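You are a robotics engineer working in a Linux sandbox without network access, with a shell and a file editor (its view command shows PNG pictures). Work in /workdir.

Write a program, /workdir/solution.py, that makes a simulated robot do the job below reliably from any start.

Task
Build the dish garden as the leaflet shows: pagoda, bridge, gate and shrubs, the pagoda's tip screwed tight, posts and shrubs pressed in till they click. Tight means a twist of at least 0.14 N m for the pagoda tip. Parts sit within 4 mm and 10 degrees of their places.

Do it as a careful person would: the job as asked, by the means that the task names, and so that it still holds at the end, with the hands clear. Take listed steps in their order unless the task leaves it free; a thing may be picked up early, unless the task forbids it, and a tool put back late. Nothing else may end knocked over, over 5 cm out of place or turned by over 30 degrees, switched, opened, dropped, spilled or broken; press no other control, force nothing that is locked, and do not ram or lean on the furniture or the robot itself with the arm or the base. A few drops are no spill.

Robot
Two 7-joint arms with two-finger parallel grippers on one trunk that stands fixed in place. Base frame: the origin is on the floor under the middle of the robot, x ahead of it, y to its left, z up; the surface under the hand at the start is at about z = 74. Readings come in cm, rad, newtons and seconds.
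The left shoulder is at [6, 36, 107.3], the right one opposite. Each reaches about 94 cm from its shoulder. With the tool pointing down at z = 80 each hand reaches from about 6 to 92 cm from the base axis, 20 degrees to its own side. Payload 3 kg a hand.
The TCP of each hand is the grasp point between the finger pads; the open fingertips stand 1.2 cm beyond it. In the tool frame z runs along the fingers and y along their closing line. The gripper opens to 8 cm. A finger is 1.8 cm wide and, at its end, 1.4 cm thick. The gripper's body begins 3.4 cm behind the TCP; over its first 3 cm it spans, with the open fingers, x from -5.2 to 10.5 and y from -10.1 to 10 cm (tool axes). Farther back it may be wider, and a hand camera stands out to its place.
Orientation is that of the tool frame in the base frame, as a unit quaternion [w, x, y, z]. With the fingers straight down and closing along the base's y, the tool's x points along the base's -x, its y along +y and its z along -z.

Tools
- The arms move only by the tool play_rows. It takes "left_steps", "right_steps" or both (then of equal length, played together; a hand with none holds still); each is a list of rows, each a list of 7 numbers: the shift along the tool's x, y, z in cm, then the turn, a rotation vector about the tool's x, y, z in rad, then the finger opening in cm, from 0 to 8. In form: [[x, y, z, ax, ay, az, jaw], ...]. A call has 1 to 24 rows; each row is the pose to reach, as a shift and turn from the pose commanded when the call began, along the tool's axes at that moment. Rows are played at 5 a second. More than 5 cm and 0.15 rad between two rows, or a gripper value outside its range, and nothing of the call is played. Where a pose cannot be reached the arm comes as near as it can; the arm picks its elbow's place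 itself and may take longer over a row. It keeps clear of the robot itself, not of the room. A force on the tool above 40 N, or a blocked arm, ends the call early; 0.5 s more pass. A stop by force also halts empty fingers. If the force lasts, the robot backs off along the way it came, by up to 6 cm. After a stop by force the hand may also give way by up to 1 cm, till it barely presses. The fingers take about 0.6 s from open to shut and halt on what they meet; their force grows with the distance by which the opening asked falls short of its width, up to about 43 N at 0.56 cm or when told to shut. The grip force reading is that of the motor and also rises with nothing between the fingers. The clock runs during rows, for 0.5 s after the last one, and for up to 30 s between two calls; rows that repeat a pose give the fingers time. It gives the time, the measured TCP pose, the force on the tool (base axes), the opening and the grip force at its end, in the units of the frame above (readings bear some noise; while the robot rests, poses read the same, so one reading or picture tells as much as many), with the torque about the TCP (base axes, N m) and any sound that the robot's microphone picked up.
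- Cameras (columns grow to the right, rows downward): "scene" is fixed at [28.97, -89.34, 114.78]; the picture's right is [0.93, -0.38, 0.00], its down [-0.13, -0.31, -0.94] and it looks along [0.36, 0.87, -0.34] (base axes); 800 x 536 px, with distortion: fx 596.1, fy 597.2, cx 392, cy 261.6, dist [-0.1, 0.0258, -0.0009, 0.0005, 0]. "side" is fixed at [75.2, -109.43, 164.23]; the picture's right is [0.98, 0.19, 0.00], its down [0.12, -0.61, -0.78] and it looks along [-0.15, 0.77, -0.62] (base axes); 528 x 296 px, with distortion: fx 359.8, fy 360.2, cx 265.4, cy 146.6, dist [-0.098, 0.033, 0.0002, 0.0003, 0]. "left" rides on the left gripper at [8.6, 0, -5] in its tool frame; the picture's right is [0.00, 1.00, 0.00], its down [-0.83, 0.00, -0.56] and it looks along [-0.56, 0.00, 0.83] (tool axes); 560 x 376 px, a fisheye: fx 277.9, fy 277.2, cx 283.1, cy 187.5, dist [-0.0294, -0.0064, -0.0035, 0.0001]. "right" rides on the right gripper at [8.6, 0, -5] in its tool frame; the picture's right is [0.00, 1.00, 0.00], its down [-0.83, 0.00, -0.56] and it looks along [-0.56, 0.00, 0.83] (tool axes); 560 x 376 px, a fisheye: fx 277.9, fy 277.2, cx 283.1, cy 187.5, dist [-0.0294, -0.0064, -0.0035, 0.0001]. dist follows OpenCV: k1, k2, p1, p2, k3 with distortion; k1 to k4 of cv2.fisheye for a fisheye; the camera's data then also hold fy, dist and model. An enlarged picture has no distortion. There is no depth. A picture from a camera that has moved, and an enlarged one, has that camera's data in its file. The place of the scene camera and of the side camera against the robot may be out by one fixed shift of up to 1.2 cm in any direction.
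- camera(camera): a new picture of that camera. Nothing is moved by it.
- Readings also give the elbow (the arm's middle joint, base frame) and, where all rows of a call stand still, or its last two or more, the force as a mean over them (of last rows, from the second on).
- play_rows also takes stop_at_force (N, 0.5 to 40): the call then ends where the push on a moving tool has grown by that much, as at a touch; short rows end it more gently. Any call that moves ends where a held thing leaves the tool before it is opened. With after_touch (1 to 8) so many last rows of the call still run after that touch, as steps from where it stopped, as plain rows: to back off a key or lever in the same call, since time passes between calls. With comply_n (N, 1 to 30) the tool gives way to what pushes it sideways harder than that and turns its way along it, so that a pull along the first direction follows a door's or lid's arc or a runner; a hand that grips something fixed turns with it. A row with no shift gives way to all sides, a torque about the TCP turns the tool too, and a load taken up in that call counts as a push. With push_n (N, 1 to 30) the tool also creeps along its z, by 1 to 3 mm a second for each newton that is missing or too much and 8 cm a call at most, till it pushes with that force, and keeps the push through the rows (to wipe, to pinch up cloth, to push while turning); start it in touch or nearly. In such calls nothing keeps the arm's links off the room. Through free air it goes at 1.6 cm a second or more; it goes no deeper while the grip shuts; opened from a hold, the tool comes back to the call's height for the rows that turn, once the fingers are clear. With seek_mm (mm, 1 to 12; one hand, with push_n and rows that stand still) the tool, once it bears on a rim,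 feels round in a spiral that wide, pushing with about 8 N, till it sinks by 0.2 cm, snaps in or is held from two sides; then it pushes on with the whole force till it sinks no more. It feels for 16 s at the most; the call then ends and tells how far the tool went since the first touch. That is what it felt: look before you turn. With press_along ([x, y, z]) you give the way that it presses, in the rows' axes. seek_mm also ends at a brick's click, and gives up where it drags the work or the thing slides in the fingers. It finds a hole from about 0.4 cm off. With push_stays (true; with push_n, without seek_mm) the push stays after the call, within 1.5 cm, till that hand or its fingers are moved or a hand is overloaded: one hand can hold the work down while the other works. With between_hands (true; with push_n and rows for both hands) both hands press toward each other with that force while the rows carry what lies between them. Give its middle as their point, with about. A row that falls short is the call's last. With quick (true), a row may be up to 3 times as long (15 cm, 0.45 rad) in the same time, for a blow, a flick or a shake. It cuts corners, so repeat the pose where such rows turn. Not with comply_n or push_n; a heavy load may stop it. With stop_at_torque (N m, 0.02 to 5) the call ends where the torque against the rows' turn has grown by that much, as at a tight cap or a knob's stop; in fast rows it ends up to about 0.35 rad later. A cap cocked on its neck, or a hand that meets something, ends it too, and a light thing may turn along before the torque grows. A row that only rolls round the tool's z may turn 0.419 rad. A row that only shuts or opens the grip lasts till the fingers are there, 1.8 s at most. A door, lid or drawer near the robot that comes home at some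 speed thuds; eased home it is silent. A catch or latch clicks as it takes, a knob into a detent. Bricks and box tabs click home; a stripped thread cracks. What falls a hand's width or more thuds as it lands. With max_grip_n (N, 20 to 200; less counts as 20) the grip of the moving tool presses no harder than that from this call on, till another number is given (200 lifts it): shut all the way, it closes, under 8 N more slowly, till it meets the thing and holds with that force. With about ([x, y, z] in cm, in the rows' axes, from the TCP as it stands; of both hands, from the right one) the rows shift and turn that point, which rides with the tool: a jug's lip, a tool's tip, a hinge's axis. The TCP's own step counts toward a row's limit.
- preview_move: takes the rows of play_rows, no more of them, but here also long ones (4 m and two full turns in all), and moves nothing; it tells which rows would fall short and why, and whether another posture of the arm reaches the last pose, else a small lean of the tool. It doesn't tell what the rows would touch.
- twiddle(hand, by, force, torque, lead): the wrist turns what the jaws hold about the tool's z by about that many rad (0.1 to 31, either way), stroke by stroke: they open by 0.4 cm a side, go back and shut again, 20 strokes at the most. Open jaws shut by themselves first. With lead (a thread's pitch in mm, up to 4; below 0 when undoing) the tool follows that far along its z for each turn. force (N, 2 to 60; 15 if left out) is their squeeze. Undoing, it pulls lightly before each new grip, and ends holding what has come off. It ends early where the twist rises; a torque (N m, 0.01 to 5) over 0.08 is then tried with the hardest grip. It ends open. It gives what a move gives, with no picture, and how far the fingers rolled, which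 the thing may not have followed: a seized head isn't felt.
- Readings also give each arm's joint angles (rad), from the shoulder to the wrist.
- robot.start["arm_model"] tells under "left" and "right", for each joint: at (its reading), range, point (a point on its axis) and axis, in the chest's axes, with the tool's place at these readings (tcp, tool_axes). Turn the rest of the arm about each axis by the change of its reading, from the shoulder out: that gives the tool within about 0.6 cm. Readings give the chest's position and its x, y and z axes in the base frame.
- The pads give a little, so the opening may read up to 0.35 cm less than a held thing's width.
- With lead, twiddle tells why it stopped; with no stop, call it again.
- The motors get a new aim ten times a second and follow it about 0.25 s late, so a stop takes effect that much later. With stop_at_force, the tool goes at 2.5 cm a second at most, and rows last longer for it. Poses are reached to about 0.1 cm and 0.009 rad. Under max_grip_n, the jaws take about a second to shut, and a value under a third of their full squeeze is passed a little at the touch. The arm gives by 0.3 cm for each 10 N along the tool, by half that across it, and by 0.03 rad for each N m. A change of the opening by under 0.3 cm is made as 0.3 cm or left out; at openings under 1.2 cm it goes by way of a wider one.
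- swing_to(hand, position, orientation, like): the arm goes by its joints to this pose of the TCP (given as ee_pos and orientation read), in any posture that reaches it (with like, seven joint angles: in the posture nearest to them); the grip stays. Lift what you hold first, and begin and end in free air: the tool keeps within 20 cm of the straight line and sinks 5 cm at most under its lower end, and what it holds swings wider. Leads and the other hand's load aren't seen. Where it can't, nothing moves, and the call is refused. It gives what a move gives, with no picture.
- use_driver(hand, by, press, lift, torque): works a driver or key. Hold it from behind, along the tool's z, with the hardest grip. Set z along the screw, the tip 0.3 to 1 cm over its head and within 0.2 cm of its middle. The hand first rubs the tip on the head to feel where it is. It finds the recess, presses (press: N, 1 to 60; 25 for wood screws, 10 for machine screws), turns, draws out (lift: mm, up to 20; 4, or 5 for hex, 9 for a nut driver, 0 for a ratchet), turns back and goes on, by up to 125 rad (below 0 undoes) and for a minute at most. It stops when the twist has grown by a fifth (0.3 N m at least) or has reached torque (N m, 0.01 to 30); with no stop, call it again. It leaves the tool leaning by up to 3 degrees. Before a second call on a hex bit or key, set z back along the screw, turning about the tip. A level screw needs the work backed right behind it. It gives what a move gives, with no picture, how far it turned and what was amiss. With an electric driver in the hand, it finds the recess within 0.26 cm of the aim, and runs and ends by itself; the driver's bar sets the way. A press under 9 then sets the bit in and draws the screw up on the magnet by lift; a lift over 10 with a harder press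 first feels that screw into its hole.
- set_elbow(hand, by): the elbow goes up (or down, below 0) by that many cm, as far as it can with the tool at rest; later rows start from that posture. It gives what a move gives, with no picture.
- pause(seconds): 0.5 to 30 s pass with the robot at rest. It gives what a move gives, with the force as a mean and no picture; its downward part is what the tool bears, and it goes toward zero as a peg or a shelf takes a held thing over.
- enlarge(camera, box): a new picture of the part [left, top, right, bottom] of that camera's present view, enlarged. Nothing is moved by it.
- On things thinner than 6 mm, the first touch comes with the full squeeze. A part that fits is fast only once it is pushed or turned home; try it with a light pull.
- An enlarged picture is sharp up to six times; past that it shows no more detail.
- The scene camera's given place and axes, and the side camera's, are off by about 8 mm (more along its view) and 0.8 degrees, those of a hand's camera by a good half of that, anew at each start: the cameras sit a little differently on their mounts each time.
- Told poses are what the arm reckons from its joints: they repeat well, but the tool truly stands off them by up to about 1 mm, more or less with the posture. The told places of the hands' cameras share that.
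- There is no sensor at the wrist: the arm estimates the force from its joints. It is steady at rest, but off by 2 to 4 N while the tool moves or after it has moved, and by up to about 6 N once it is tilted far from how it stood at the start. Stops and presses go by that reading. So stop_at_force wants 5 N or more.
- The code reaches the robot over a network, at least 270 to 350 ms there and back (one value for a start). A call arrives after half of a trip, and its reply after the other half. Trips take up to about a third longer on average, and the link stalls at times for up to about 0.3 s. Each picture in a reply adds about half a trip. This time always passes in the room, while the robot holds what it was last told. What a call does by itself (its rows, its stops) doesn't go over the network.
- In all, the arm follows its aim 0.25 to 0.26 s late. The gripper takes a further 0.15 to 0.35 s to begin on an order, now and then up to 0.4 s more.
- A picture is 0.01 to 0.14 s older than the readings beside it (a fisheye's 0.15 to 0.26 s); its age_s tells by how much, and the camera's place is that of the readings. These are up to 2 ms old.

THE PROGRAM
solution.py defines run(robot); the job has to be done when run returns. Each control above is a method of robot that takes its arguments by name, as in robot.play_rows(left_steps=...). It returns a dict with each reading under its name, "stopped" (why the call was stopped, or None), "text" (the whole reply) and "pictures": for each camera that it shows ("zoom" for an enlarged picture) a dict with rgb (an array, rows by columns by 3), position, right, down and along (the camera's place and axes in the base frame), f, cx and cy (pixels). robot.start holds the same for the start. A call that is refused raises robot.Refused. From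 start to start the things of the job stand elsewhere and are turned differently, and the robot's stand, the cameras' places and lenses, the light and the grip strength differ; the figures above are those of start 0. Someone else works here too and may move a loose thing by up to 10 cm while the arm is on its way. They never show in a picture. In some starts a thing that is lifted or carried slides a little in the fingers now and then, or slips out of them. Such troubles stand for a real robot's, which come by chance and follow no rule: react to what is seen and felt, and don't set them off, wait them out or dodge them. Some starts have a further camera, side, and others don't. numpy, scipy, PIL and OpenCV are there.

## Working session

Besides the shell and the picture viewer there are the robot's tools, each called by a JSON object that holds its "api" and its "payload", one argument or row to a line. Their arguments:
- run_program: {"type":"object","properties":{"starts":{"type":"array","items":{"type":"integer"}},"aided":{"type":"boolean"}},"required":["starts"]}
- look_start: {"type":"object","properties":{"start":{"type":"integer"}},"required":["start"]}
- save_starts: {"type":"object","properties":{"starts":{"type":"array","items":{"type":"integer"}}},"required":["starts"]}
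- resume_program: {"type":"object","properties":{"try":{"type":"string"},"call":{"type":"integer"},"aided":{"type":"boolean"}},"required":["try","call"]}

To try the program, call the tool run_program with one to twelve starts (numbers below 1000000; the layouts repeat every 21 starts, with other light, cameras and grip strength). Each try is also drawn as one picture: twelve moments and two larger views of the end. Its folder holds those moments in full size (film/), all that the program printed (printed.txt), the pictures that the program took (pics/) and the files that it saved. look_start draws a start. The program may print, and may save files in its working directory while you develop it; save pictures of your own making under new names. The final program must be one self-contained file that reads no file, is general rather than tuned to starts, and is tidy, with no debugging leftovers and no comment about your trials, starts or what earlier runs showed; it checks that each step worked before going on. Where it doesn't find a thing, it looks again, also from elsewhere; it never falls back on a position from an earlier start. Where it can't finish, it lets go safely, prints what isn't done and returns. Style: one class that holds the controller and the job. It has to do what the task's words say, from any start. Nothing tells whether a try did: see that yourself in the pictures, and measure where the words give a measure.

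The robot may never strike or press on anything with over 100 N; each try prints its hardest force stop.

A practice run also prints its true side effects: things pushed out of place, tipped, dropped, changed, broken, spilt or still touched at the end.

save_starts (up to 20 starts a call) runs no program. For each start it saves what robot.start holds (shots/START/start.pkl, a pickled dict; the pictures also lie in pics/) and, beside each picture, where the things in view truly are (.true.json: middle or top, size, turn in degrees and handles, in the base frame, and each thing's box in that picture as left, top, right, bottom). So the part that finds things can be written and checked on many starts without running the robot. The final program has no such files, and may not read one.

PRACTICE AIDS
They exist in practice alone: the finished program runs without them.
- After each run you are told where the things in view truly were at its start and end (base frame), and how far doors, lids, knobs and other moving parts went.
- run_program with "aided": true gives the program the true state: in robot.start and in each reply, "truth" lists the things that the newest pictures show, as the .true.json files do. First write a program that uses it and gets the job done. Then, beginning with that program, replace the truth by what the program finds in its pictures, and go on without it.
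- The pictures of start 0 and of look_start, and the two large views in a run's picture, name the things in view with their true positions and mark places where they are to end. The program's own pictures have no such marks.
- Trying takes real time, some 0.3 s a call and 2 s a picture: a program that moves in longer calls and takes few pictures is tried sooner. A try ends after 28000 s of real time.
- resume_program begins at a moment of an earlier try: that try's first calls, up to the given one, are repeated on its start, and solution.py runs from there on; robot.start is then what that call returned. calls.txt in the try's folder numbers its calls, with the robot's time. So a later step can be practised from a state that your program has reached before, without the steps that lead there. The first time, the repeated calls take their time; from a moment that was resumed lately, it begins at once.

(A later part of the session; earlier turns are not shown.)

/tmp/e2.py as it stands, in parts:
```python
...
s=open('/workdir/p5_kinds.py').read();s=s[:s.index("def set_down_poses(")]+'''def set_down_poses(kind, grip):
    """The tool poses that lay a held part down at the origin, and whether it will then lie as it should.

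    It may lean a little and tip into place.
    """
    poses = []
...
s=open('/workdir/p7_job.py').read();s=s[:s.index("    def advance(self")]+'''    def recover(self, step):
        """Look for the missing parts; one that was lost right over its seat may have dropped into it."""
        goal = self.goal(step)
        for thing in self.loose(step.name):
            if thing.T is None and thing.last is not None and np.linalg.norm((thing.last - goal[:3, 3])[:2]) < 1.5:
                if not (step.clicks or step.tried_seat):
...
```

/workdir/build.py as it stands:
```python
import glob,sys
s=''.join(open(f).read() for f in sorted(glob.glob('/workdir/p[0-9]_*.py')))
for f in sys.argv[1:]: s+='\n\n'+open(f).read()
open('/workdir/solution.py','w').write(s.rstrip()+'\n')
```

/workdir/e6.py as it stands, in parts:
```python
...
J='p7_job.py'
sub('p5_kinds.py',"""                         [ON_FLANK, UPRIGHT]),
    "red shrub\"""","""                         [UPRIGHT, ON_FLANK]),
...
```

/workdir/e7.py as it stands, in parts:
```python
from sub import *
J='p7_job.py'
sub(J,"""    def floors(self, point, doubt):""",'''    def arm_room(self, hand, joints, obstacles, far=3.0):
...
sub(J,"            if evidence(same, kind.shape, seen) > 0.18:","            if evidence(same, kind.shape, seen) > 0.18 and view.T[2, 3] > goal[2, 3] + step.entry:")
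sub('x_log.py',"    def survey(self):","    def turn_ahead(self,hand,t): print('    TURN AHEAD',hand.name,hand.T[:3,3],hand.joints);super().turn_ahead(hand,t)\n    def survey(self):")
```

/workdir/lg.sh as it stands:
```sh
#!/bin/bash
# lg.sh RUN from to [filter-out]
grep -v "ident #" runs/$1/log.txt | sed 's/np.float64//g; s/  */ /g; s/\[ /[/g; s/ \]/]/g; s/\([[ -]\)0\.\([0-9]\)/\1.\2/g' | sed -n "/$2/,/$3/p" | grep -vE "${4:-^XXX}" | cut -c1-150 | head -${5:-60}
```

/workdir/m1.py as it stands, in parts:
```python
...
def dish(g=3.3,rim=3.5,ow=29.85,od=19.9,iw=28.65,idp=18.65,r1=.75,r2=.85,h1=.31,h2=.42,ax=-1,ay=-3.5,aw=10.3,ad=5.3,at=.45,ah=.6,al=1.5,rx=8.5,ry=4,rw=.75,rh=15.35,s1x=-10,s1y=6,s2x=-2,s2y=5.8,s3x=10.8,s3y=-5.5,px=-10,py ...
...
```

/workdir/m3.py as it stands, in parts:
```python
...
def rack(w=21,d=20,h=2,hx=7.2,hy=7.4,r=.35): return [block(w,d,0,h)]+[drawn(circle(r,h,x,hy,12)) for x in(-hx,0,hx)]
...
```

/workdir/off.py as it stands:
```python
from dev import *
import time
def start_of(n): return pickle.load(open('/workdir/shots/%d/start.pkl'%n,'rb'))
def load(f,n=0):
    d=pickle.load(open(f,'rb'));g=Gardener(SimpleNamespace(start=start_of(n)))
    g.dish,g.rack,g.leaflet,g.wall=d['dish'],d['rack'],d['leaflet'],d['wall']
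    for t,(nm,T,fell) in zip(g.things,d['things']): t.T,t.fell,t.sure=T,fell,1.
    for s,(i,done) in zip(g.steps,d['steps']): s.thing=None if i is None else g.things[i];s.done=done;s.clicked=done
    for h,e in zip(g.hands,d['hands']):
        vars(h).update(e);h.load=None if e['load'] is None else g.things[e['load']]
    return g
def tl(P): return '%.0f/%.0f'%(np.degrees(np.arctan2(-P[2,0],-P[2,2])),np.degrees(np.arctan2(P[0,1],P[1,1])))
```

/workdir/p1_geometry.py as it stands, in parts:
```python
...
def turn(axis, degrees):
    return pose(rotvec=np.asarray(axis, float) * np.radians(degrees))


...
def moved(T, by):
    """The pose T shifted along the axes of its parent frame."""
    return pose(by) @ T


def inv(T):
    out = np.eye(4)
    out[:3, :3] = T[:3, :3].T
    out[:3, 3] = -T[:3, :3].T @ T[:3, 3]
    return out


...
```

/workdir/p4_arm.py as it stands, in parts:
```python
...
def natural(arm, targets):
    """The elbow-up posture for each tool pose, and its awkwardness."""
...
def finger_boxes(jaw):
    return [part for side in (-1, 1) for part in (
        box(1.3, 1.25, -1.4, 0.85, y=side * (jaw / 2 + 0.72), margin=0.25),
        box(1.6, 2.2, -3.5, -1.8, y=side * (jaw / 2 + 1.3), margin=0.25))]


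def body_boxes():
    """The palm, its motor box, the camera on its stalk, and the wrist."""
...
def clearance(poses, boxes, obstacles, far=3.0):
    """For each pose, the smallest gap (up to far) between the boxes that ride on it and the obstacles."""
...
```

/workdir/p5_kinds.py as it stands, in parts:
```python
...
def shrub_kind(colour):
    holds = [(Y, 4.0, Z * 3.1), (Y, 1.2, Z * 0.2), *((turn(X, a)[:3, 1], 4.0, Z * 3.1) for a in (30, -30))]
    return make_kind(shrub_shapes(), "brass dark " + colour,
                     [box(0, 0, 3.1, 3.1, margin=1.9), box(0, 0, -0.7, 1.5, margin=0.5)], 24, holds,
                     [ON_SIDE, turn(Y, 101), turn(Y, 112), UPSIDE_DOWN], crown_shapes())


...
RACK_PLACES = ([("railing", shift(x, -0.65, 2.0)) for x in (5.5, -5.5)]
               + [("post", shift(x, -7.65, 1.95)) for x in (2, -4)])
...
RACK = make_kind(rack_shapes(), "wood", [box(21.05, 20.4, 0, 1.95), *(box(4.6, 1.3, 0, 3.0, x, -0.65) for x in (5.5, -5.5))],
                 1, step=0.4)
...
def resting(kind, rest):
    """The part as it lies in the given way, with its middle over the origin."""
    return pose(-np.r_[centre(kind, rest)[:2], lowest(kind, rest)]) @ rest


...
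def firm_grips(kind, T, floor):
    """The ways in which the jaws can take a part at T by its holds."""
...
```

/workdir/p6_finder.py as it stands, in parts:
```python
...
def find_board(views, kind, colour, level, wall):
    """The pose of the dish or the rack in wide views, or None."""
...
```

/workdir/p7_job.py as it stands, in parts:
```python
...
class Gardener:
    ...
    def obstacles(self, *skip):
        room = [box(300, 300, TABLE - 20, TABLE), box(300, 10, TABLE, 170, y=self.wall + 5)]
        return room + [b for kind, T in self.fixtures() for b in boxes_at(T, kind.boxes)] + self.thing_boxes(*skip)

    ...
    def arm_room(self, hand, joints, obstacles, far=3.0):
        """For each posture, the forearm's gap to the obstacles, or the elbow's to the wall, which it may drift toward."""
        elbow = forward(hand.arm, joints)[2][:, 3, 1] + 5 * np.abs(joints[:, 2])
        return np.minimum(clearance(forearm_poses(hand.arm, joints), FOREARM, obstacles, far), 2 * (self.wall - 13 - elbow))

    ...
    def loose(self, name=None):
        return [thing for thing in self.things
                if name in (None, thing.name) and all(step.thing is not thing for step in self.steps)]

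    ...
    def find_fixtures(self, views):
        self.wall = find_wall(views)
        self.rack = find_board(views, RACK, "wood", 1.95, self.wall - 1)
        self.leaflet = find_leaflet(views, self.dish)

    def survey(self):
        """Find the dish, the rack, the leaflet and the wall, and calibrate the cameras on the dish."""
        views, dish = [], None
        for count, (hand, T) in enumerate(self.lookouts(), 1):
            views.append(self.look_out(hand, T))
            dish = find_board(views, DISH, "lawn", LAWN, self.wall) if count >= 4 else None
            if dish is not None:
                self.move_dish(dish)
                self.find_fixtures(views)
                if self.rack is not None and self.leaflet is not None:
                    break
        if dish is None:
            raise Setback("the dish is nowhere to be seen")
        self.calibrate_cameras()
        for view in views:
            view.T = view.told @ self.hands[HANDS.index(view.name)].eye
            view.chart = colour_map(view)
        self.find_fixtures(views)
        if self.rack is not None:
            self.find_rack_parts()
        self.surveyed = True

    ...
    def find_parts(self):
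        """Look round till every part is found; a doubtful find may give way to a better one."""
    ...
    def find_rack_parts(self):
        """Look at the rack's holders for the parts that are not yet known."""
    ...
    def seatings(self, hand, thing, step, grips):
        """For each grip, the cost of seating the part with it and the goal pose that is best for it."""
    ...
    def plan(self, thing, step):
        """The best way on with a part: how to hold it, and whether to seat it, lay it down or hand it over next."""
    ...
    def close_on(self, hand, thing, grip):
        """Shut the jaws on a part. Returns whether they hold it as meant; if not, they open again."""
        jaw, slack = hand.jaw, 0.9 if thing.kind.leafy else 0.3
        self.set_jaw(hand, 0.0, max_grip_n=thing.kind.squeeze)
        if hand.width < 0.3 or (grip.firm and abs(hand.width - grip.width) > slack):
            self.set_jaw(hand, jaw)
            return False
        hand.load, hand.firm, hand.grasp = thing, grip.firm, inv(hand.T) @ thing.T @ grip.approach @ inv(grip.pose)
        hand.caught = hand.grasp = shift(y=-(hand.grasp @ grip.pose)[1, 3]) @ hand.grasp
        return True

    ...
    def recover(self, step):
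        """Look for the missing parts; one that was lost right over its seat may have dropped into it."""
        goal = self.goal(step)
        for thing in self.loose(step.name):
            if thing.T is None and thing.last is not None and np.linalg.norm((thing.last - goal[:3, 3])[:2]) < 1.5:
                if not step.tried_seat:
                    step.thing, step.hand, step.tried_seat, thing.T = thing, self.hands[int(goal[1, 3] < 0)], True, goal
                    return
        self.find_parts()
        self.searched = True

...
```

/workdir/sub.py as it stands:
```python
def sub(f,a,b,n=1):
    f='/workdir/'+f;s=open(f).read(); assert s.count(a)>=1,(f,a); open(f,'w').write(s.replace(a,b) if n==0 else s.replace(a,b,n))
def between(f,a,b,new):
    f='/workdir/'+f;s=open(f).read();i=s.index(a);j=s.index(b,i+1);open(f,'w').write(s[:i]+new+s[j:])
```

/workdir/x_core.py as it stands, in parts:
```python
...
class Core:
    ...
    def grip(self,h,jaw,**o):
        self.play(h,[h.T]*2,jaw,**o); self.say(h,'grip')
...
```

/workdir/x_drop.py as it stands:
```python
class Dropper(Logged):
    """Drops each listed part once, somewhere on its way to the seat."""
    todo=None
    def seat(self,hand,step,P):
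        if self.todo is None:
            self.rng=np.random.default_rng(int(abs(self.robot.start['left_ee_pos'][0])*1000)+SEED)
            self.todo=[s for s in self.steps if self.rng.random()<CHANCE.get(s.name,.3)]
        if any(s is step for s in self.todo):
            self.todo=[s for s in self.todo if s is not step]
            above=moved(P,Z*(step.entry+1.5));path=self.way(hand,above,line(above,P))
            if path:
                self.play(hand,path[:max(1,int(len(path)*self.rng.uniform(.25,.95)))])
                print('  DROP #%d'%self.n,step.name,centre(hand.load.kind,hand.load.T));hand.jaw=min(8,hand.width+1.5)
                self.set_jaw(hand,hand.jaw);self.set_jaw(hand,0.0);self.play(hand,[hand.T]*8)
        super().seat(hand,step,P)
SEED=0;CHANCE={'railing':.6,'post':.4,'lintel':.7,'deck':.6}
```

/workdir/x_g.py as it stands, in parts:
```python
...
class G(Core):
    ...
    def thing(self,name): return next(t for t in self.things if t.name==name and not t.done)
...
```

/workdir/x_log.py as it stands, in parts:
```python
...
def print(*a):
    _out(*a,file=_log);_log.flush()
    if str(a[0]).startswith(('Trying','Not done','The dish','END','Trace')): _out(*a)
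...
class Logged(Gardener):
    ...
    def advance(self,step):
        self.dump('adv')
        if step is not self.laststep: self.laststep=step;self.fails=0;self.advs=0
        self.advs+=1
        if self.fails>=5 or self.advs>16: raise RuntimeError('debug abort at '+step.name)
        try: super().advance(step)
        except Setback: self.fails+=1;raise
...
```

```bash
cd /workdir && for r in 64 65; do ./lg.sh 039_start$r "LOSE.*railing" "check" "reg |withdraw" 22; done; grep -h "held #" runs/03[789]*/log.txt | grep -o " w [0-9.]*" | awk '$2>3.7&&$2<4.9{print int($2*10)/10}' | sort -n | uniq -c | tr '\n' ';'; cat > t38.py <<'E'
from off import *
g=load('runs/039_start77/s0398_adv.pk');s=next(s for s in g.steps if not s.done);t=g.loose(s.name)[0];p=g.plan(t,s)
def rep(g,h,P,w):
    ob=g.obstacles(t);j,c=natural(h.arm,[P,moved(P,Z*2.7)])
    print(P[:3,3],tl(P),'body',[round(clearance([P],[b],ob)[0],2) for b in body_boxes()],'fing',clearance([P],finger_boxes(w+.7),ob),c,g.arm_room(h,j,ob))
rep(g,p.hand,p.T,4.)
f=sorted(glob.glob('runs/039_start77/s04*_adv.pk'))[0];g=load(f);s=next(s for s in g.steps if not s.done);t=g.hands[0].load;p=g.plan(t,s);rep(g,p.hand,p.T,4.5)
print(g.dish[:3,3],g.leaflet[:3,3],g.rack[:3,3])
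E
python3 t38.py
```

```text
 LOSE #273 railing [74.39 21.95 82.02]
Trying again: the railing slipped out of the fingers.
 TRUTH #274 bridge railing [74.4 21.1 78.] -90.0 0
 find_parts #276 []
== #276 t684 railing plan .33 left w0.5 0/90 seat 0/90 .2s
== #276 t684 railing plan .44 left w0.5 15/90 seat 15/90 .2s
 confirm #279 railing .99 d [-.04 -.09 0.] .3
 TRUTH #283 bridge railing [74.4 21.2 81.9] -90.0 0
 held #284 True l .82 w .5 d(tool) [.32 -.15 -.19] [-.02 2.79 -.27]
 plan .03 left w0.5 -0/90 seat 3/90 .0s
 TRUTH #285 bridge railing [67.1 -2. 83.2] -90.0 3
 held #287 True l .71 r .39 w .5 d(tool) [-.23 .08 .07] [.02 -2.63 .05]
 lower left .04 [0. -.07] calls 2 F [1.5 1.7 -1.5]
 TRUTH #292 bridge railing [67.1 -1.9 80.2] -90.0 0
 check #295 True ev .35 fill 1.00 1.00 [-.11 -.02 .03] 1.9
 LOSE #307 railing [73.11 31.75 86.2]
Trying again: the railing slipped out of the fingers.
 TRUTH #308 bridge railing [69.6 55.6 74.2] 105.0 90
 find_parts #320 [('green shrub', np.float32(0.45))]
== #320 t811 railing plan 14.71 left w4.1 -0/-105 rest -30/0 [50. 36. 76.55] 5.1s
 confirm #322 railing .95 d [-.08 -.19 0.] .1
 TRUTH #326 bridge railing [69.5 55.5 78.2] 105.0 90
 held #327 True l .37 w 3.89 d(tool) [.04 .12 -.03] [-.01 -.07 0.]
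 plan 14.01 left w3.9 0/-105 rest -30/0 [50. 36. 76.52] 1.0s
 TRUTH #328 bridge railing [49.4 36.9 83.] 5.0 92
 TRUTH #329 bridge railing [48.6 36. 80.] .0 90
 TRUTH #330 bridge railing [48.6 36.1 76.8] .0 90
 TRUTH #332 bridge railing [48.5 36.1 74.2] -1.0 90
 confirm #334 railing .37 d [-.09 -.06 0.] .7
 reident railing .94 [48.54 36. 74.23] tilt 90
== #334 t853 railing plan 8.14 left w4.1 28/-180 hand over 70/124 [52.41 1.62 99.48] 11.0s
 confirm #337 railing .95 d [.07 -.08 0.] .3
 TRUTH #341 bridge railing [48.5 36.1 78.3] -1.0 90
 held #342 True l .41 w 3.89 d(tool) [.03 .08 -.04] [.06 .05 .06]
 plan 7.37 left w3.9 28/-179 hand over 70/124 [52.35 1.62 99.47] 2.1s
 TRUTH #343 bridge railing [51.4 .2 99.5] 53.0 87
 held #347 True l .32 r .37 w 3.89 d(tool) [.38 -.03 -.26] [-.07 .31 .05]
      3 3.7;     17 3.8;     83 3.9;     54 4;      6 4.1;      5 4.3;     14 4.4;     23 4.5;     55 4.6;      2 4.7;[78.332 -7.255 80.355] 40/62 body [np.float64(0.24), np.float64(0.63), np.float64(3.0), np.float64(0.86), np.float64(3.0), np.float64(3.0), np.float64(3.0)] fing [0.027] [0.366 0.222] [3. 3.]
[50.679  4.922 75.968] -45/30 body [np.float64(2.83), np.float64(2.55), np.float64(1.7), np.float64(3.0), np.float64(3.0), np.float64(3.0), np.float64(3.0)] fing [0.606] [0.001 0.001] [3. 3.]
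[72.483 -9.096 74.001] [ 85.432 -11.004  74.015] [75.228 22.441 73.994]
```

```bash
cd /workdir && python3 - <<'E'
from sub import *
sub('p5_kinds.py',"holds = [(Y, 4.0, Z * 3.1), (Y, 1.2, Z * 0.2), *((turn(X, a)[:3, 1], 4.0, Z * 3.1) for a in (30, -30))]","holds = [(Y, 4.5, Z * 3.1), (Y, 1.2, Z * 0.2), *((turn(X, a)[:3, 1], 4.5, Z * 3.1) for a in (30, -30))]")
E
cat > t38.py <<'E'
from off import *
g=load('runs/039_start77/s0304_adv.pk');s=next(s for s in g.steps if not s.done);t=g.loose(s.name)[0]
for i in range(3):
    p=g.plan(t,s);print(p.cost,p.hand.name,p.grip.width,tl(t.T@p.grip.approach),p.then,tl(p.T),p.T[:3,3])
    if p.then=='seat': break
    t.T=p.T@inv(p.grip.pose);t.moves+=1
grips=firm_grips(t.kind,resting(t.kind,t.kind.rests[0]),0.)
for h in g.hands:
    c,go=g.seatings(h,t,s,grips)
    print(h.name,[(tl(go[k]@grips[k].pose),grips[k].width,round(c[k],1),round(grips[k].cost,1)) for k in np.argsort(c)[:7]])
E
python3 t38.py;  grep -n "^survey" runs/039_start66/log.txt | head -1; sed -n '/^def find_board/,/^def find_leaflet/p' p6_finder.py
```

```text
6.760442046113139 left 4.5 0/-178 rest -0/0 [48.067 -0.616 75.893]
4.383788406319119 left 4.5 -53/30 seat 37/92 [78.332 -7.255 80.355]
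left [('37/92', 4.5, np.float64(3.5), np.float64(0.3)), ('42/92', 4.5, np.float64(6.7), np.float64(0.2)), ('-53/-88', 4.5, np.float64(8.3), np.float64(3.2)), ('48/92', 4.5, np.float64(9.1), np.float64(0.2)), ('-62/-88', 4.5, np.float64(inf), np.float64(3.1)), ('-118/-88', 4.5, np.float64(inf), np.float64(0.1)), ('-105/-88', 4.5, np.float64(inf), np.float64(3.1))]
right [('-90/-88', 4.5, np.float64(inf), np.float64(3.0)), ('-75/-88', 4.5, np.float64(inf), np.float64(3.1)), ('-105/-88', 4.5, np.float64(inf), np.float64(3.1)), ('-62/-88', 4.5, np.float64(inf), np.float64(3.1)), ('-118/-88', 4.5, np.float64(inf), np.float64(0.1)), ('-53/-88', 4.5, np.float64(inf), np.float64(3.2)), ('-132/-88', 4.5, np.float64(inf), np.float64(0.2))]
7:survey t 72.1 dish [ 59.98   0.97 177.77] rack [ 78.89  36.16 -68.43] leaflet [ 85.34  -0.99 -89.98] wall 64.5
def find_board(views, kind, colour, level, wall):
    """The pose of the dish or the rack in wide views, or None."""
    best = (0.35, None)
    for view in views:
        for uv in blobs(view, colour, 150, 1200, on_table(view.chart.ground, wall)):
            x, y, _ = on_level(view, uv, TABLE + level)
            guesses = [flat(x, y, TABLE, yaw) for yaw in range(0, 360, 6)]
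            for score, T in match(view, kind.paint, Z * level, guesses, 5)[:1]:
                T, share = fit([view], kind.shape, T, (1, 1, 0.05, 0.1, 0.1, 4), 0.8)
                best = max(best, (score * share, T), key=lambda b: b[0])
    return best[1]


def sight_dish(view, T):
    """The dish's pose as one view shows it, and the share of its edges that were found.

    The lawn's border is fitted first, since the double edge of the rim can mislead.
    """
    masks = colour_masks(view.smooth, view.white)
    green = cv2.GaussianBlur(200 * (masks["lawn"] | masks["pond"]).astype(np.float32), (0, 0), 1.5)
    green = altered(view, smooth=green[..., None])
    T = (match(view, DISH.paint, Z * LAWN, [T], 4) + [(0, T)])[0][1]
    guesses = [fit([green], LAWN_BORDER, T, (1, 1, 1, 0.6, 0.6, 1.5), 0.8)[0], T]
    return max((fit([view], DISH.shape, guess, (0.5,) * 6, reach) for guess in guesses for reach in (0.2, 0.5)),
               key=lambda found: found[1])


def find_leaflet(views, dish):
```

```bash
cd /workdir && python3 - <<'E'
from sub import *
J='p7_job.py'
sub(J,"""        self.rack = find_board(views, RACK, "wood", 1.95, self.wall - 1)
""","""        if self.rack is None or not any(step.tries for step in self.steps if step.name == "railing"):
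            self.rack = find_board(views, RACK, "wood", 1.95, self.wall - 1)
""")
sub(J,"""        if self.rack is not None:
            self.find_rack_parts()
        self.surveyed = True""","""        self.surveyed = True""")
sub(J,"""        self.find_parts()
        self.searched = True""","""        if self.rack is not None and any(thing.T is None for name, _ in RACK_PLACES for thing in self.loose(name)):
            self.find_rack_parts()
        self.find_parts()
        self.searched = True""")
sub(J,"0.9 if thing.kind.leafy else 0.3","1.1 if thing.kind.leafy else 0.3")
sub('x_drop.py',"self.rng.uniform(.25,.95)","self.rng.uniform(0,.97)**2")
sub('x_drop.py',"path[:max(1,int(len(path)*self.rng.uniform(0,.97)**2))]","path[:int(len(path)*self.rng.uniform(0,.97)**1.5)]")
sub('x_log.py',"self.fails>=5 or self.advs>16","self.fails>=6 or self.advs>22")
E
python3 build.py x_log.py x_drop.py && python3 -c "import solution"
```

```text
(no output)
```

{"api": "run_program", "payload": {
  "starts": [84,85,86,89,90,91,92,93,94,98],
  "aided": true
}}

```text
start 84: the program ran to its end; ended at 960 s after 394 calls; force stops 0; side effects: none; picture: runs/040_start84/film.png
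truly, at the start (base frame, cm): garden dish middle [68.6, -2.3, 82.4], turned -91.0 degrees; pagoda plinth middle [64.4, -32.6, 75.7], turned 146.0 degrees; large roof middle [90.1, -35.1, 75.0], turned 176.0 degrees; large storey middle [75.7, -33.7, 74.9], turned -83.0 degrees; medium roof middle [45.0, -28.3, 74.9], turned -12.0 degrees; small storey middle [40.7, -6.8, 74.8], turned -167.0 degrees; small roof middle [69.0, -45.3, 74.8], turned -165.0 degrees; bridge railing middle [67.4, 39.1, 78.0], turned -97.0 degrees; bridge railing middle [66.0, 28.2, 78.0], turned -97.0 degrees; bridge deck middle [47.7, -20.8, 75.2], turned 177.0 degrees; gate lintel middle [49.7, -0.1, 74.7], turned 164.0 degrees; pagoda tip middle [72.2, -23.3, 75.1], turned 1.0 degrees; gate post middle [60.3, 38.5, 79.2], turned 83.0 degrees; gate post middle [59.5, 32.5, 79.2], turned 83.0 degrees; green shrub middle [90.1, 25.0, 75.9], turned 106.0 degrees; red shrub middle [56.6, 41.1, 76.3], turned -148.0 degrees
truly, at the end (base frame, cm): garden dish middle [68.6, -2.3, 82.4], turned -91.0 degrees; pagoda plinth middle [72.4, -10.9, 78.9], turned -91.0 degrees; large roof middle [72.4, -10.9, 81.6], turned 89.0 degrees; large storey middle [72.4, -10.9, 83.6], turned -91.0 degrees; medium roof middle [72.4, -10.9, 85.4], turned 89.0 degrees; small storey middle [72.4, -10.9, 87.2], turned -91.0 degrees; small roof middle [72.4, -10.9, 88.8], turned -91.0 degrees; bridge railing middle [66.8, -1.3, 80.2], turned -91.0 degrees; bridge railing middle [68.1, 25.6, 76.8], turned -120.0 degrees; bridge deck middle [65.1, -1.2, 78.4], turned -91.0 degrees; gate lintel middle [49.7, -0.1, 74.7], turned 164.0 degrees; pagoda tip middle [72.4, -10.9, 91.5], turned -90.0 degrees;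 gate post middle [60.2, 38.5, 79.2], turned 83.0 degrees; gate post middle [59.4, 32.5, 79.2], turned 82.0 degrees; green shrub middle [90.1, 25.0, 75.9], turned 106.0 degrees; red shrub middle [56.6, 41.2, 76.3], turned -147.0 degrees
Trying again: the large roof slipped out of the fingers.
Trying again: the large storey is no longer where it was.
Trying again: the small roof slipped out of the fingers.
Trying again: the tip needs another grip.
Trying again: the deck slipped out of the fingers.
Trying again: the railing slipped out of the fingers.
Trying again: the railing can't be reached.
Trying again: the railing can't be reached.
Trying again: the railing can't be reached.
Trying again: the railing can't be reached.
Trying again: the railing can't be reached.
Trying again: the railing can't be reached.
Trace debug abort at railing
END t 958.5 calls 394 real 1181

start 85: the program ran to its end; ended at 833 s after 342 calls; force stops 0; side effects: none; picture: runs/040_start85/film.png
truly, at the start (base frame, cm): garden dish middle [69.0, -2.8, 82.4], turned -89.0 degrees; pagoda plinth middle [78.0, -35.0, 75.7], turned -6.0 degrees; large roof middle [68.3, -28.0, 75.0], turned 139.0 degrees; large storey middle [77.9, -43.6, 74.9], turned 61.0 degrees; medium roof middle [60.0, -53.1, 74.9], turned -151.0 degrees; small storey middle [65.4, -41.1, 74.8], turned 113.0 degrees; small roof middle [82.7, -54.6, 74.8], turned 101.0 degrees; bridge railing middle [74.5, 33.0, 78.0], turned -90.0 degrees; bridge railing middle [74.5, 22.0, 78.0], turned -90.0 degrees; bridge deck middle [47.0, -22.8, 75.2], turned -139.0 degrees; gate lintel middle [49.0, 4.8, 74.7], turned -50.0 degrees; pagoda tip middle [44.2, -4.3, 75.1], turned 42.0 degrees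; gate post middle [67.5, 31.5, 79.2], turned 90.0 degrees; gate post middle [67.5, 25.5, 79.2], turned 90.0 degrees; green shrub middle [86.3, 45.5, 75.9], turned -161.0 degrees; red shrub middle [54.3, 20.5, 75.9], turned -49.0 degrees
truly, at the end (base frame, cm): garden dish middle [68.9, -2.8, 82.4], turned -89.0 degrees; pagoda plinth middle [73.0, -11.3, 78.9], turned -179.0 degrees; large roof middle [73.0, -11.3, 81.6], turned 90.0 degrees; large storey middle [73.0, -11.3, 83.6], turned -90.0 degrees; medium roof middle [73.0, -11.3, 85.4], turned 0.0 degrees; small storey middle [73.0, -11.3, 87.2], turned -179.0 degrees; small roof middle [73.0, -11.3, 88.8], turned -89.0 degrees; bridge railing middle [67.2, -1.8, 80.2], turned -89.0 degrees; bridge railing middle [73.4, 14.9, 74.2], turned 4.0 degrees; bridge deck middle [65.5, -1.8, 78.4], turned -89.0 degrees; gate lintel middle [49.0, 4.8, 74.7], turned -50.0 degrees; pagoda tip middle [73.0, -11.3, 91.5], turned -83.0 degrees; gate post middle [67.5, 31.5, 79.2], turned 90.0 degrees; gate post middle [67.5, 25.5, 79.2], turned 90.0 degrees; green shrub middle [86.3, 45.5, 75.9], turned -161.0 degrees; red shrub middle [54.3, 20.5, 75.9], turned -49.0 degrees
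Trying again: the large roof slipped out of the fingers.
Trying again: the large roof needs another grip.
Trying again: the medium roof slipped out of the fingers.
Trying again: the deck slipped out of the fingers.
Trying again: the railing slipped out of the fingers.
Trying again: the railing can't be reached.
Trying again: the railing can't be reached.
Trying again: the railing can't be reached.
Trying again: the railing can't be reached.
Trying again: the railing can't be reached.
Trying again: the railing can't be reached.
Trace debug abort at railing
END t 831.8 calls 342 real 1103

start 86: the program ran to its end; ended at 2075 s after 718 calls; force stops 0; side effects: none; picture: runs/040_start86/film.png
truly, at the start (base frame, cm): garden dish middle [71.0, 2.0, 82.4], turned -90.0 degrees; pagoda plinth middle [76.1, -21.5, 75.7], turned -169.0 degrees; large roof middle [40.0, -13.3, 75.0], turned -158.0 degrees; large storey middle [56.2, -19.8, 74.9], turned -44.0 degrees; medium roof middle [51.1, -5.9, 74.9], turned -145.0 degrees; small storey middle [69.8, -30.4, 74.8], turned 38.0 degrees; small roof middle [87.6, -31.2, 74.8], turned -106.0 degrees; bridge railing middle [74.5, 38.0, 78.0], turned -90.0 degrees; bridge railing middle [74.5, 27.0, 78.0], turned -90.0 degrees; bridge deck middle [56.5, 32.8, 75.2], turned 74.0 degrees; gate lintel middle [51.5, 15.2, 74.7], turned -8.0 degrees; pagoda tip middle [65.7, -16.4, 75.1], turned -164.0 degrees; gate post middle [67.5, 36.5, 79.2], turned 90.0 degrees; gate post middle [67.5, 30.5, 79.2], turned 90.0 degrees; green shrub middle [66.6, 50.2, 75.9], turned -24.0 degrees; red shrub middle [89.5, 28.6, 75.9], turned 172.0 degrees
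truly, at the end (base frame, cm): garden dish middle [71.0, 2.0, 82.4], turned -90.0 degrees; pagoda plinth middle [75.0, -6.4, 78.9], turned 180.0 degrees; large roof middle [75.1, -6.4, 81.6], turned 90.0 degrees; large storey middle [75.0, -6.4, 83.6], turned -180.0 degrees; medium roof middle [75.0, -6.5, 85.4], turned 0.0 degrees; small storey middle [75.0, -6.5, 87.2], turned -90.0 degrees; small roof middle [75.0, -6.4, 88.8], turned -90.0 degrees; bridge railing middle [65.8, 3.1, 80.2], turned -90.0 degrees; bridge railing middle [69.2, 3.0, 80.2], turned 91.0 degrees; bridge deck middle [67.5, 3.0, 78.4], turned 90.0 degrees; gate lintel middle [67.5, 12.0, 84.5], turned -90.0 degrees; pagoda tip middle [75.0, -6.5, 91.5], turned -138.0 degrees; gate post middle [64.4, 12.0, 80.5], turned -25.0 degrees; gate post middle [70.6, 12.0, 80.5], turned 133.0 degrees; green shrub middle [77.0, 12.0, 79.1], turned -1.0 degrees; red shrub middle [76.8, 4.0, 79.1], turned -15.0 degrees
Trying again: the medium roof slipped out of the fingers.
Trying again: the small storey slipped out of the fingers.
Trying again: the deck slipped out of the fingers.
Trying again: the green shrub is no longer where it was.
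Trying again: the green shrub is no longer where it was.
Trying again: the green shrub is no longer where it was.
Trying again: the green shrub needs another grip.
Trying again: the post slipped out of the fingers.
Trying again: the post slipped out of the fingers.
Trying again: the left hand did not get to its place.
Trying again: the left hand did not get to its place.
The dish garden is built.
END t 2074.8 calls 718 real 2598

start 89: the program ran to its end; ended at 1003 s after 412 calls; force stops 0; side effects: none; picture: runs/040_start89/film.png
truly, at the start (base frame, cm): garden dish middle [71.7, -9.9, 82.4], turned -88.0 degrees; pagoda plinth middle [51.3, -28.9, 75.7], turned 89.0 degrees; large roof middle [79.5, -59.2, 75.0], turned -92.0 degrees; large storey middle [91.0, -40.2, 74.9], turned -10.0 degrees; medium roof middle [72.2, -37.9, 74.9], turned -107.0 degrees; small storey middle [49.2, -44.0, 74.8], turned -23.0 degrees; small roof middle [70.0, -51.3, 74.8], turned 34.0 degrees; bridge railing middle [74.5, 28.0, 78.0], turned -90.0 degrees; bridge railing middle [74.5, 17.0, 78.0], turned -90.0 degrees; bridge deck middle [52.0, -16.6, 75.2], turned 66.0 degrees; gate lintel middle [47.7, 15.6, 74.7], turned -91.0 degrees; pagoda tip middle [48.2, 3.2, 75.1], turned 4.0 degrees; gate post middle [67.5, 26.5, 79.2], turned 90.0 degrees; gate post middle [67.5, 20.5, 79.2], turned 90.0 degrees; green shrub middle [71.9, 42.9, 75.9], turned -91.0 degrees; red shrub middle [81.0, 39.0, 75.9], turned 60.0 degrees
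truly, at the end (base frame, cm): garden dish middle [71.7, -9.9, 82.4], turned -88.0 degrees; pagoda plinth middle [75.9, -18.2, 78.9], turned -178.0 degrees; large roof middle [75.9, -18.2, 81.6], turned -88.0 degrees; large storey middle [75.9, -18.2, 83.6], turned -178.0 degrees; medium roof middle [76.0, -18.2, 85.4], turned 91.0 degrees; small storey middle [75.9, -18.2, 87.2], turned -88.0 degrees; small roof middle [75.9, -18.2, 88.8], turned 92.0 degrees; bridge railing middle [72.6, 16.9, 76.2], turned -89.0 degrees; bridge railing middle [69.7, -8.9, 80.2], turned 92.0 degrees; bridge deck middle [68.1, -9.0, 78.4], turned 92.0 degrees; gate lintel middle [47.7, 15.6, 74.7], turned -91.0 degrees; pagoda tip middle [75.9, -18.3, 91.5], turned -137.0 degrees; gate post middle [68.2, 26.3, 79.2], turned 92.0 degrees; gate post middle [68.4, 20.4, 79.2], turned 94.0 degrees; green shrub middle [71.9, 42.9, 75.9], turned -91.0 degrees; red shrub middle [81.0, 39.0, 75.9], turned 60.0 degrees
Trying again: the small storey slipped out of the fingers.
Trying again: the small roof slipped out of the fingers.
Trying again: the tip slipped out of the fingers.
Trying again: the deck slipped out of the fingers.
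Trying again: the railing slipped out of the fingers.
Trying again: the railing was not caught.
Trying again: the railing needs another grip.
Trying again: the railing can't be reached.
Trying again: the railing can't be reached.
Trying again: the railing can't be reached.
Trying again: the railing can't be reached.
Trying again: the railing can't be reached.
Trace debug abort at railing
END t 1002.8 calls 412 real 1258

start 90: the program ran to its end; ended at 1430 s after 556 calls; force stops 2, the hardest at 48 N; side effects: none; picture: runs/040_start90/film.png
truly, at the start (base frame, cm): garden dish middle [71.0, -1.2, 82.4], turned -89.0 degrees; pagoda plinth middle [70.1, -44.9, 75.7], turned 112.0 degrees; large roof middle [44.7, -39.5, 75.0], turned -86.0 degrees; large storey middle [75.4, -31.0, 74.9], turned -108.0 degrees; medium roof middle [63.7, -31.2, 74.9], turned 16.0 degrees; small storey middle [71.9, -37.7, 74.8], turned -122.0 degrees; small roof middle [78.3, -37.2, 74.8], turned 155.0 degrees; bridge railing middle [74.5, 33.0, 78.0], turned -90.0 degrees; bridge railing middle [74.5, 22.0, 78.0], turned -90.0 degrees; bridge deck middle [48.9, -22.2, 75.2], turned -119.0 degrees; gate lintel middle [78.4, 47.6, 74.7], turned -110.0 degrees; pagoda tip middle [59.6, -23.0, 75.1], turned -143.0 degrees; gate post middle [67.5, 31.5, 79.2], turned 90.0 degrees; gate post middle [67.5, 25.5, 79.2], turned 90.0 degrees; green shrub middle [90.3, 21.4, 75.9], turned 164.0 degrees; red shrub middle [54.9, 23.9, 75.9], turned -1.0 degrees
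truly, at the end (base frame, cm): garden dish middle [71.0, -1.2, 82.4], turned -89.0 degrees; pagoda plinth middle [75.2, -9.7, 78.9], turned 1.0 degrees; large roof middle [75.1, -9.7, 81.6], turned -179.0 degrees; large storey middle [75.2, -9.6, 83.6], turned -178.0 degrees; medium roof middle [75.2, -9.6, 85.4], turned -89.0 degrees; small storey middle [75.1, -9.7, 87.2], turned 1.0 degrees; small roof middle [75.2, -9.6, 88.8], turned 1.0 degrees; bridge railing middle [65.7, -0.4, 80.2], turned 92.0 degrees; bridge railing middle [69.1, -0.3, 80.2], turned 92.0 degrees; bridge deck middle [67.4, -0.3, 78.4], turned -88.0 degrees; gate lintel middle [67.2, 8.7, 84.5], turned -89.0 degrees; pagoda tip middle [75.1, -9.7, 91.5], turned -145.0 degrees; gate post middle [70.3, 8.7, 80.5], turned -88.0 degrees; gate post middle [64.1, 8.6, 80.5], turned -29.0 degrees; green shrub middle [65.7, -12.2, 79.1], turned 107.0 degrees; red shrub middle [76.7, 0.9, 79.1], turned -14.0 degrees
Trying again: the large storey slipped out of the fingers.
Trying again: the small storey slipped out of the fingers.
Trying again: the small roof was not caught.
Trying again: the deck slipped out of the fingers.
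Trying again: the railing slipped out of the fingers.
Trying again: the red shrub slipped out of the fingers.
The dish garden is built.
END t 1430.2 calls 556 real 1961

start 91: the program ran to its end; ended at 1494 s after 585 calls; force stops 0; side effects: none; picture: runs/040_start91/film.png
truly, at the start (base frame, cm): garden dish middle [73.2, 4.5, 82.4], turned -91.0 degrees; pagoda plinth middle [49.4, -13.6, 75.7], turned -172.0 degrees; large roof middle [50.5, -31.1, 75.0], turned 62.0 degrees; large storey middle [63.6, -29.7, 74.9], turned -72.0 degrees; medium roof middle [71.5, -17.0, 74.9], turned -129.0 degrees; small storey middle [81.3, -13.7, 74.8], turned -176.0 degrees; small roof middle [57.7, -40.4, 74.8], turned 35.0 degrees; bridge railing middle [74.5, 38.0, 78.0], turned -90.0 degrees; bridge railing middle [74.5, 27.0, 78.0], turned -90.0 degrees; bridge deck middle [51.8, -3.3, 75.2], turned -66.0 degrees; gate lintel middle [55.6, 17.5, 74.7], turned 84.0 degrees; pagoda tip middle [55.4, 7.4, 75.1], turned 175.0 degrees; gate post middle [67.5, 36.5, 79.2], turned 90.0 degrees; gate post middle [67.5, 30.5, 79.2], turned 90.0 degrees; green shrub middle [76.0, 51.0, 75.9], turned 76.0 degrees; red shrub middle [86.7, 39.2, 76.3], turned 91.0 degrees
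truly, at the end (base frame, cm): garden dish middle [73.2, 4.5, 82.4], turned -91.0 degrees; pagoda plinth middle [77.1, -4.1, 78.9], turned 89.0 degrees; large roof middle [77.1, -4.2, 81.6], turned -92.0 degrees; large storey middle [77.1, -4.1, 83.6], turned 179.0 degrees; medium roof middle [77.0, -4.1, 85.4], turned 178.0 degrees; small storey middle [77.1, -4.1, 87.2], turned 178.0 degrees; small roof middle [77.0, -4.1, 88.8], turned 179.0 degrees; bridge railing middle [68.0, 5.6, 80.2], turned 89.0 degrees; bridge railing middle [71.5, 5.5, 80.2], turned 89.0 degrees; bridge deck middle [69.7, 5.5, 78.4], turned 89.0 degrees; gate lintel middle [70.0, 14.5, 84.5], turned 88.0 degrees; pagoda tip middle [77.0, -4.1, 91.5], turned 109.0 degrees; gate post middle [73.1, 14.5, 80.5], turned 59.0 degrees; gate post middle [66.9, 14.6, 80.5], turned -151.0 degrees; green shrub middle [79.5, 14.3, 79.1], turned 14.0 degrees; red shrub middle [79.1, 6.3, 79.1], turned -89.0 degrees
Trying again: the plinth slipped out of the fingers.
Trying again: the large roof slipped out of the fingers.
Trying again: the deck slipped out of the fingers.
Trying again: the deck is no longer where it was.
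Trying again: the railing slipped out of the fingers.
Trying again: the green shrub slipped out of the fingers.
Trying again: the lintel slipped out of the fingers.
The dish garden is built.
END t 1494.2 calls 585 real 1868

start 92: the program ran to its end; ended at 1691 s after 667 calls; force stops 0; side effects: none; picture: runs/040_start92/film.png
truly, at the start (base frame, cm): garden dish middle [71.8, 6.3, 82.4], turned -88.0 degrees; pagoda plinth middle [89.3, -27.2, 75.7], turned -151.0 degrees; large roof middle [46.3, -22.5, 75.0], turned -41.0 degrees; large storey middle [60.7, -29.7, 74.9], turned 168.0 degrees; medium roof middle [55.5, -13.2, 74.9], turned 120.0 degrees; small storey middle [78.2, -21.7, 74.8], turned 1.0 degrees; small roof middle [49.6, 2.5, 74.8], turned 37.0 degrees; bridge railing middle [71.0, 45.7, 78.0], turned -78.0 degrees; bridge railing middle [73.3, 35.0, 78.0], turned -78.0 degrees; bridge deck middle [47.2, 21.9, 75.2], turned 149.0 degrees; gate lintel middle [41.8, 5.3, 74.7], turned -177.0 degrees; pagoda tip middle [56.5, 9.0, 75.1], turned 39.0 degrees; gate post middle [64.5, 42.8, 79.2], turned 102.0 degrees; gate post middle [65.8, 36.9, 79.2], turned 102.0 degrees; green shrub middle [94.9, 41.0, 75.9], turned -153.0 degrees; red shrub middle [87.5, 41.0, 75.9], turned -109.0 degrees
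truly, at the end (base frame, cm): garden dish middle [71.7, 6.3, 82.4], turned -89.0 degrees; pagoda plinth middle [75.9, -2.1, 78.9], turned -88.0 degrees; large roof middle [75.9, -2.1, 81.6], turned -178.0 degrees; large storey middle [76.0, -2.1, 83.6], turned 1.0 degrees; medium roof middle [76.0, -2.1, 85.4], turned 91.0 degrees; small storey middle [76.0, -2.1, 87.2], turned 1.0 degrees; small roof middle [75.9, -2.2, 88.8], turned -179.0 degrees; bridge railing middle [66.5, 7.0, 80.2], turned -89.0 degrees; bridge railing middle [69.9, 7.2, 80.2], turned 91.0 degrees; bridge deck middle [68.2, 7.1, 78.4], turned 91.0 degrees; gate lintel middle [68.0, 16.2, 84.5], turned 92.0 degrees; pagoda tip middle [76.0, -2.1, 91.5], turned -130.0 degrees; gate post middle [71.1, 16.3, 80.5], turned 101.0 degrees; gate post middle [64.9, 16.1, 80.5], turned -144.0 degrees; green shrub middle [66.5, -4.7, 79.1], turned 121.0 degrees; red shrub middle [77.5, 8.4, 79.1], turned 131.0 degrees
Trying again: the plinth slipped out of the fingers.
Trying again: the large storey is no longer where it was.
Trying again: the large storey slipped out of the fingers.
Trying again: the medium roof slipped out of the fingers.
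Trying again: the small roof slipped out of the fingers.
Trying again: the tip slipped out of the fingers.
Trying again: the tip slipped out of the fingers.
Trying again: the deck slipped out of the fingers.
Trying again: the railing slipped out of the fingers.
Trying again: the lintel slipped out of the fingers.
The dish garden is built.
END t 1690.7 calls 667 real 2053

start 93: the program ran to its end; ended at 1850 s after 792 calls; force stops 0; side effects: none; picture: runs/040_start93/film.png
truly, at the start (base frame, cm): garden dish middle [70.7, 1.7, 82.4], turned -95.0 degrees; pagoda plinth middle [78.6, -21.6, 75.7], turned -64.0 degrees; large roof middle [48.0, -9.9, 75.0], turned 175.0 degrees; large storey middle [64.8, -35.5, 74.9], turned 41.0 degrees; medium roof middle [54.7, -21.3, 74.9], turned -58.0 degrees; small storey middle [57.9, -30.5, 74.8], turned 175.0 degrees; small roof middle [75.4, -43.2, 74.8], turned -41.0 degrees; bridge railing middle [79.0, 38.0, 78.0], turned -90.0 degrees; bridge railing middle [79.0, 27.0, 78.0], turned -90.0 degrees; bridge deck middle [44.9, 3.2, 75.2], turned -6.0 degrees; gate lintel middle [54.1, 15.7, 74.7], turned 18.0 degrees; pagoda tip middle [64.0, -19.4, 75.1], turned -88.0 degrees; gate post middle [72.0, 36.5, 79.2], turned 90.0 degrees; gate post middle [72.0, 30.5, 79.2], turned 90.0 degrees; green shrub middle [83.8, 49.5, 75.9], turned -122.0 degrees; red shrub middle [91.6, 31.5, 75.9], turned -177.0 degrees
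truly, at the end (base frame, cm): garden dish middle [70.8, 1.7, 82.4], turned -95.0 degrees; pagoda plinth middle [73.9, -7.2, 78.9], turned 175.0 degrees; large roof middle [74.0, -7.2, 81.6], turned 84.0 degrees; large storey middle [73.9, -7.2, 83.6], turned -95.0 degrees; medium roof middle [74.0, -7.1, 85.4], turned 175.0 degrees; small storey middle [74.0, -7.1, 87.2], turned -95.0 degrees; small roof middle [73.9, -7.2, 88.8], turned -6.0 degrees; bridge railing middle [69.1, 2.7, 80.2], turned -96.0 degrees; bridge railing middle [81.8, 18.0, 75.8], turned 126.0 degrees; bridge deck middle [67.3, 3.0, 78.4], turned -96.0 degrees; gate lintel middle [54.1, 15.7, 74.7], turned 18.0 degrees; pagoda tip middle [73.9, -7.2, 91.5], turned -81.0 degrees; gate post middle [72.0, 36.5, 79.2], turned 90.0 degrees; gate post middle [71.9, 30.5, 79.2], turned 90.0 degrees; green shrub middle [83.8, 49.5, 75.9], turned -122.0 degrees; red shrub middle [91.6, 31.5, 75.9], turned -177.0 degrees
Trying again: the plinth slipped out of the fingers.
Trying again: the large roof slipped out of the fingers.
Trying again: the large roof is no longer where it was.
Trying again: the large storey slipped out of the fingers.
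Trying again: the medium roof slipped out of the fingers.
Trying again: the railing slipped out of the fingers.
Trying again: the railing can't be found.
Trying again: the railing can't be found.
Trying again: the railing can't be found.
Trying again: the railing can't be found.
Trying again: the railing can't be found.
Trying again: the railing can't be found.
Trace debug abort at railing
END t 1848.9 calls 792 real 1942

start 94: the program ran to its end; ended at 887 s after 381 calls; force stops 0; side effects: none; picture: runs/040_start94/film.png
truly, at the start (base frame, cm): garden dish middle [72.5, -2.6, 82.4], turned -91.0 degrees; pagoda plinth middle [51.0, -4.9, 75.7], turned -46.0 degrees; large roof middle [48.6, -20.8, 75.0], turned 98.0 degrees; large storey middle [64.8, -52.9, 74.9], turned 139.0 degrees; medium roof middle [75.6, -43.9, 74.9], turned 49.0 degrees; small storey middle [67.3, -26.3, 74.8], turned -19.0 degrees; small roof middle [57.3, -32.0, 74.8], turned 86.0 degrees; bridge railing middle [74.5, 33.0, 78.0], turned -90.0 degrees; bridge railing middle [74.5, 22.0, 78.0], turned -90.0 degrees; bridge deck middle [44.5, 7.2, 75.2], turned -27.0 degrees; gate lintel middle [57.5, 24.1, 74.7], turned 3.0 degrees; pagoda tip middle [70.7, -21.6, 75.1], turned -164.0 degrees; gate post middle [67.5, 31.5, 79.2], turned 90.0 degrees; gate post middle [67.5, 25.5, 79.2], turned 90.0 degrees; green shrub middle [94.6, 42.3, 75.9], turned 178.0 degrees; red shrub middle [91.1, 24.1, 75.9], turned -13.0 degrees
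truly, at the end (base frame, cm): garden dish middle [72.5, -2.6, 82.4], turned -91.0 degrees; pagoda plinth middle [69.5, -27.3, 75.7], turned 14.0 degrees; large roof middle [48.6, -20.8, 75.0], turned 98.0 degrees; large storey middle [64.8, -52.9, 74.9], turned 139.0 degrees; medium roof middle [75.6, -43.9, 74.9], turned 49.0 degrees; small storey middle [70.5, -37.6, 74.8], turned -12.0 degrees; small roof middle [57.3, -32.0, 74.8], turned 86.0 degrees; bridge railing middle [74.5, 33.0, 78.0], turned -90.0 degrees; bridge railing middle [74.5, 22.0, 78.0], turned -90.0 degrees; bridge deck middle [44.5, 7.2, 75.2], turned -27.0 degrees; gate lintel middle [57.5, 24.1, 74.7], turned 3.0 degrees; pagoda tip middle [70.4, -20.3, 74.9], turned 117.0 degrees; gate post middle [67.5, 31.5, 79.2], turned 90.0 degrees; gate post middle [67.5, 25.5, 79.2], turned 90.0 degrees; green shrub middle [94.6, 42.3, 75.9], turned 178.0 degrees; red shrub middle [91.1, 24.1, 75.9], turned -13.0 degrees
Trying again: the plinth slipped out of the fingers.
Trying again: the plinth can't be found.
Trying again: the plinth can't be found.
Trying again: the plinth can't be found.
Trying again: the plinth can't be found.
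Trying again: the plinth can't be found.
Trace debug abort at plinth
END t 885.3 calls 381 real 914

start 98: the program ran to its end; ended at 1632 s after 625 calls; force stops 0; side effects: none; picture: runs/040_start98/film.png
truly, at the start (base frame, cm): garden dish middle [72.5, -9.1, 82.4], turned -92.0 degrees; pagoda plinth middle [76.4, -37.5, 75.7], turned 4.0 degrees; large roof middle [84.2, -39.4, 75.0], turned -20.0 degrees; large storey middle [56.1, -42.2, 74.9], turned -129.0 degrees; medium roof middle [49.0, -31.2, 74.9], turned -161.0 degrees; small storey middle [59.4, -30.8, 74.8], turned 177.0 degrees; small roof middle [68.4, -54.8, 74.8], turned 131.0 degrees; bridge railing middle [74.5, 28.0, 78.0], turned -90.0 degrees; bridge railing middle [74.5, 17.0, 78.0], turned -90.0 degrees; bridge deck middle [44.9, -13.2, 75.2], turned -167.0 degrees; gate lintel middle [49.0, 27.5, 74.7], turned 173.0 degrees; pagoda tip middle [53.7, -22.1, 75.1], turned -176.0 degrees; gate post middle [67.5, 26.5, 79.2], turned 90.0 degrees; gate post middle [67.5, 20.5, 79.2], turned 90.0 degrees; green shrub middle [85.8, 32.7, 76.3], turned 98.0 degrees; red shrub middle [64.7, 40.0, 75.9], turned -122.0 degrees
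truly, at the end (base frame, cm): garden dish middle [72.6, -8.3, 82.4], turned -92.0 degrees; pagoda plinth middle [76.2, -16.9, 78.9], turned 178.0 degrees; large roof middle [76.3, -16.9, 81.6], turned 178.0 degrees; large storey middle [76.3, -16.9, 83.6], turned -2.0 degrees; medium roof middle [76.3, -16.9, 85.4], turned -92.0 degrees; small storey middle [76.2, -17.0, 87.2], turned 88.0 degrees; small roof middle [76.2, -16.9, 88.8], turned 178.0 degrees; bridge railing middle [67.6, -7.1, 80.2], turned -92.0 degrees; bridge railing middle [70.9, -7.3, 80.2], turned 88.0 degrees; bridge deck middle [69.2, -7.2, 78.4], turned -92.0 degrees; gate lintel middle [69.4, 1.9, 84.5], turned -92.0 degrees; pagoda tip middle [76.3, -16.9, 91.5], turned -35.0 degrees; gate post middle [72.5, 1.7, 80.5], turned -92.0 degrees; gate post middle [66.3, 1.9, 80.5], turned 163.0 degrees; green shrub middle [78.9, 1.5, 79.1], turned 145.0 degrees; red shrub middle [78.4, -6.5, 79.1], turned 178.0 degrees
Trying again: the place for the large roof does not show where it was.
Trying again: the tip slipped out of the fingers.
Trying again: the red shrub slipped out of the fingers.
Trying again: the right hand did not get to its place.
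Trying again: the right hand did not get to its place.
Trying again: the right hand did not get to its place.
Trying again: the right hand did not get to its place.
Trying again: the green shrub slipped out of the fingers.
Trying again: the post slipped out of the fingers.
Trying again: the post needs another grip.
Trying again: the post slipped out of the fingers.
The dish garden is built.
END t 1631.7 calls 625 real 2081
```

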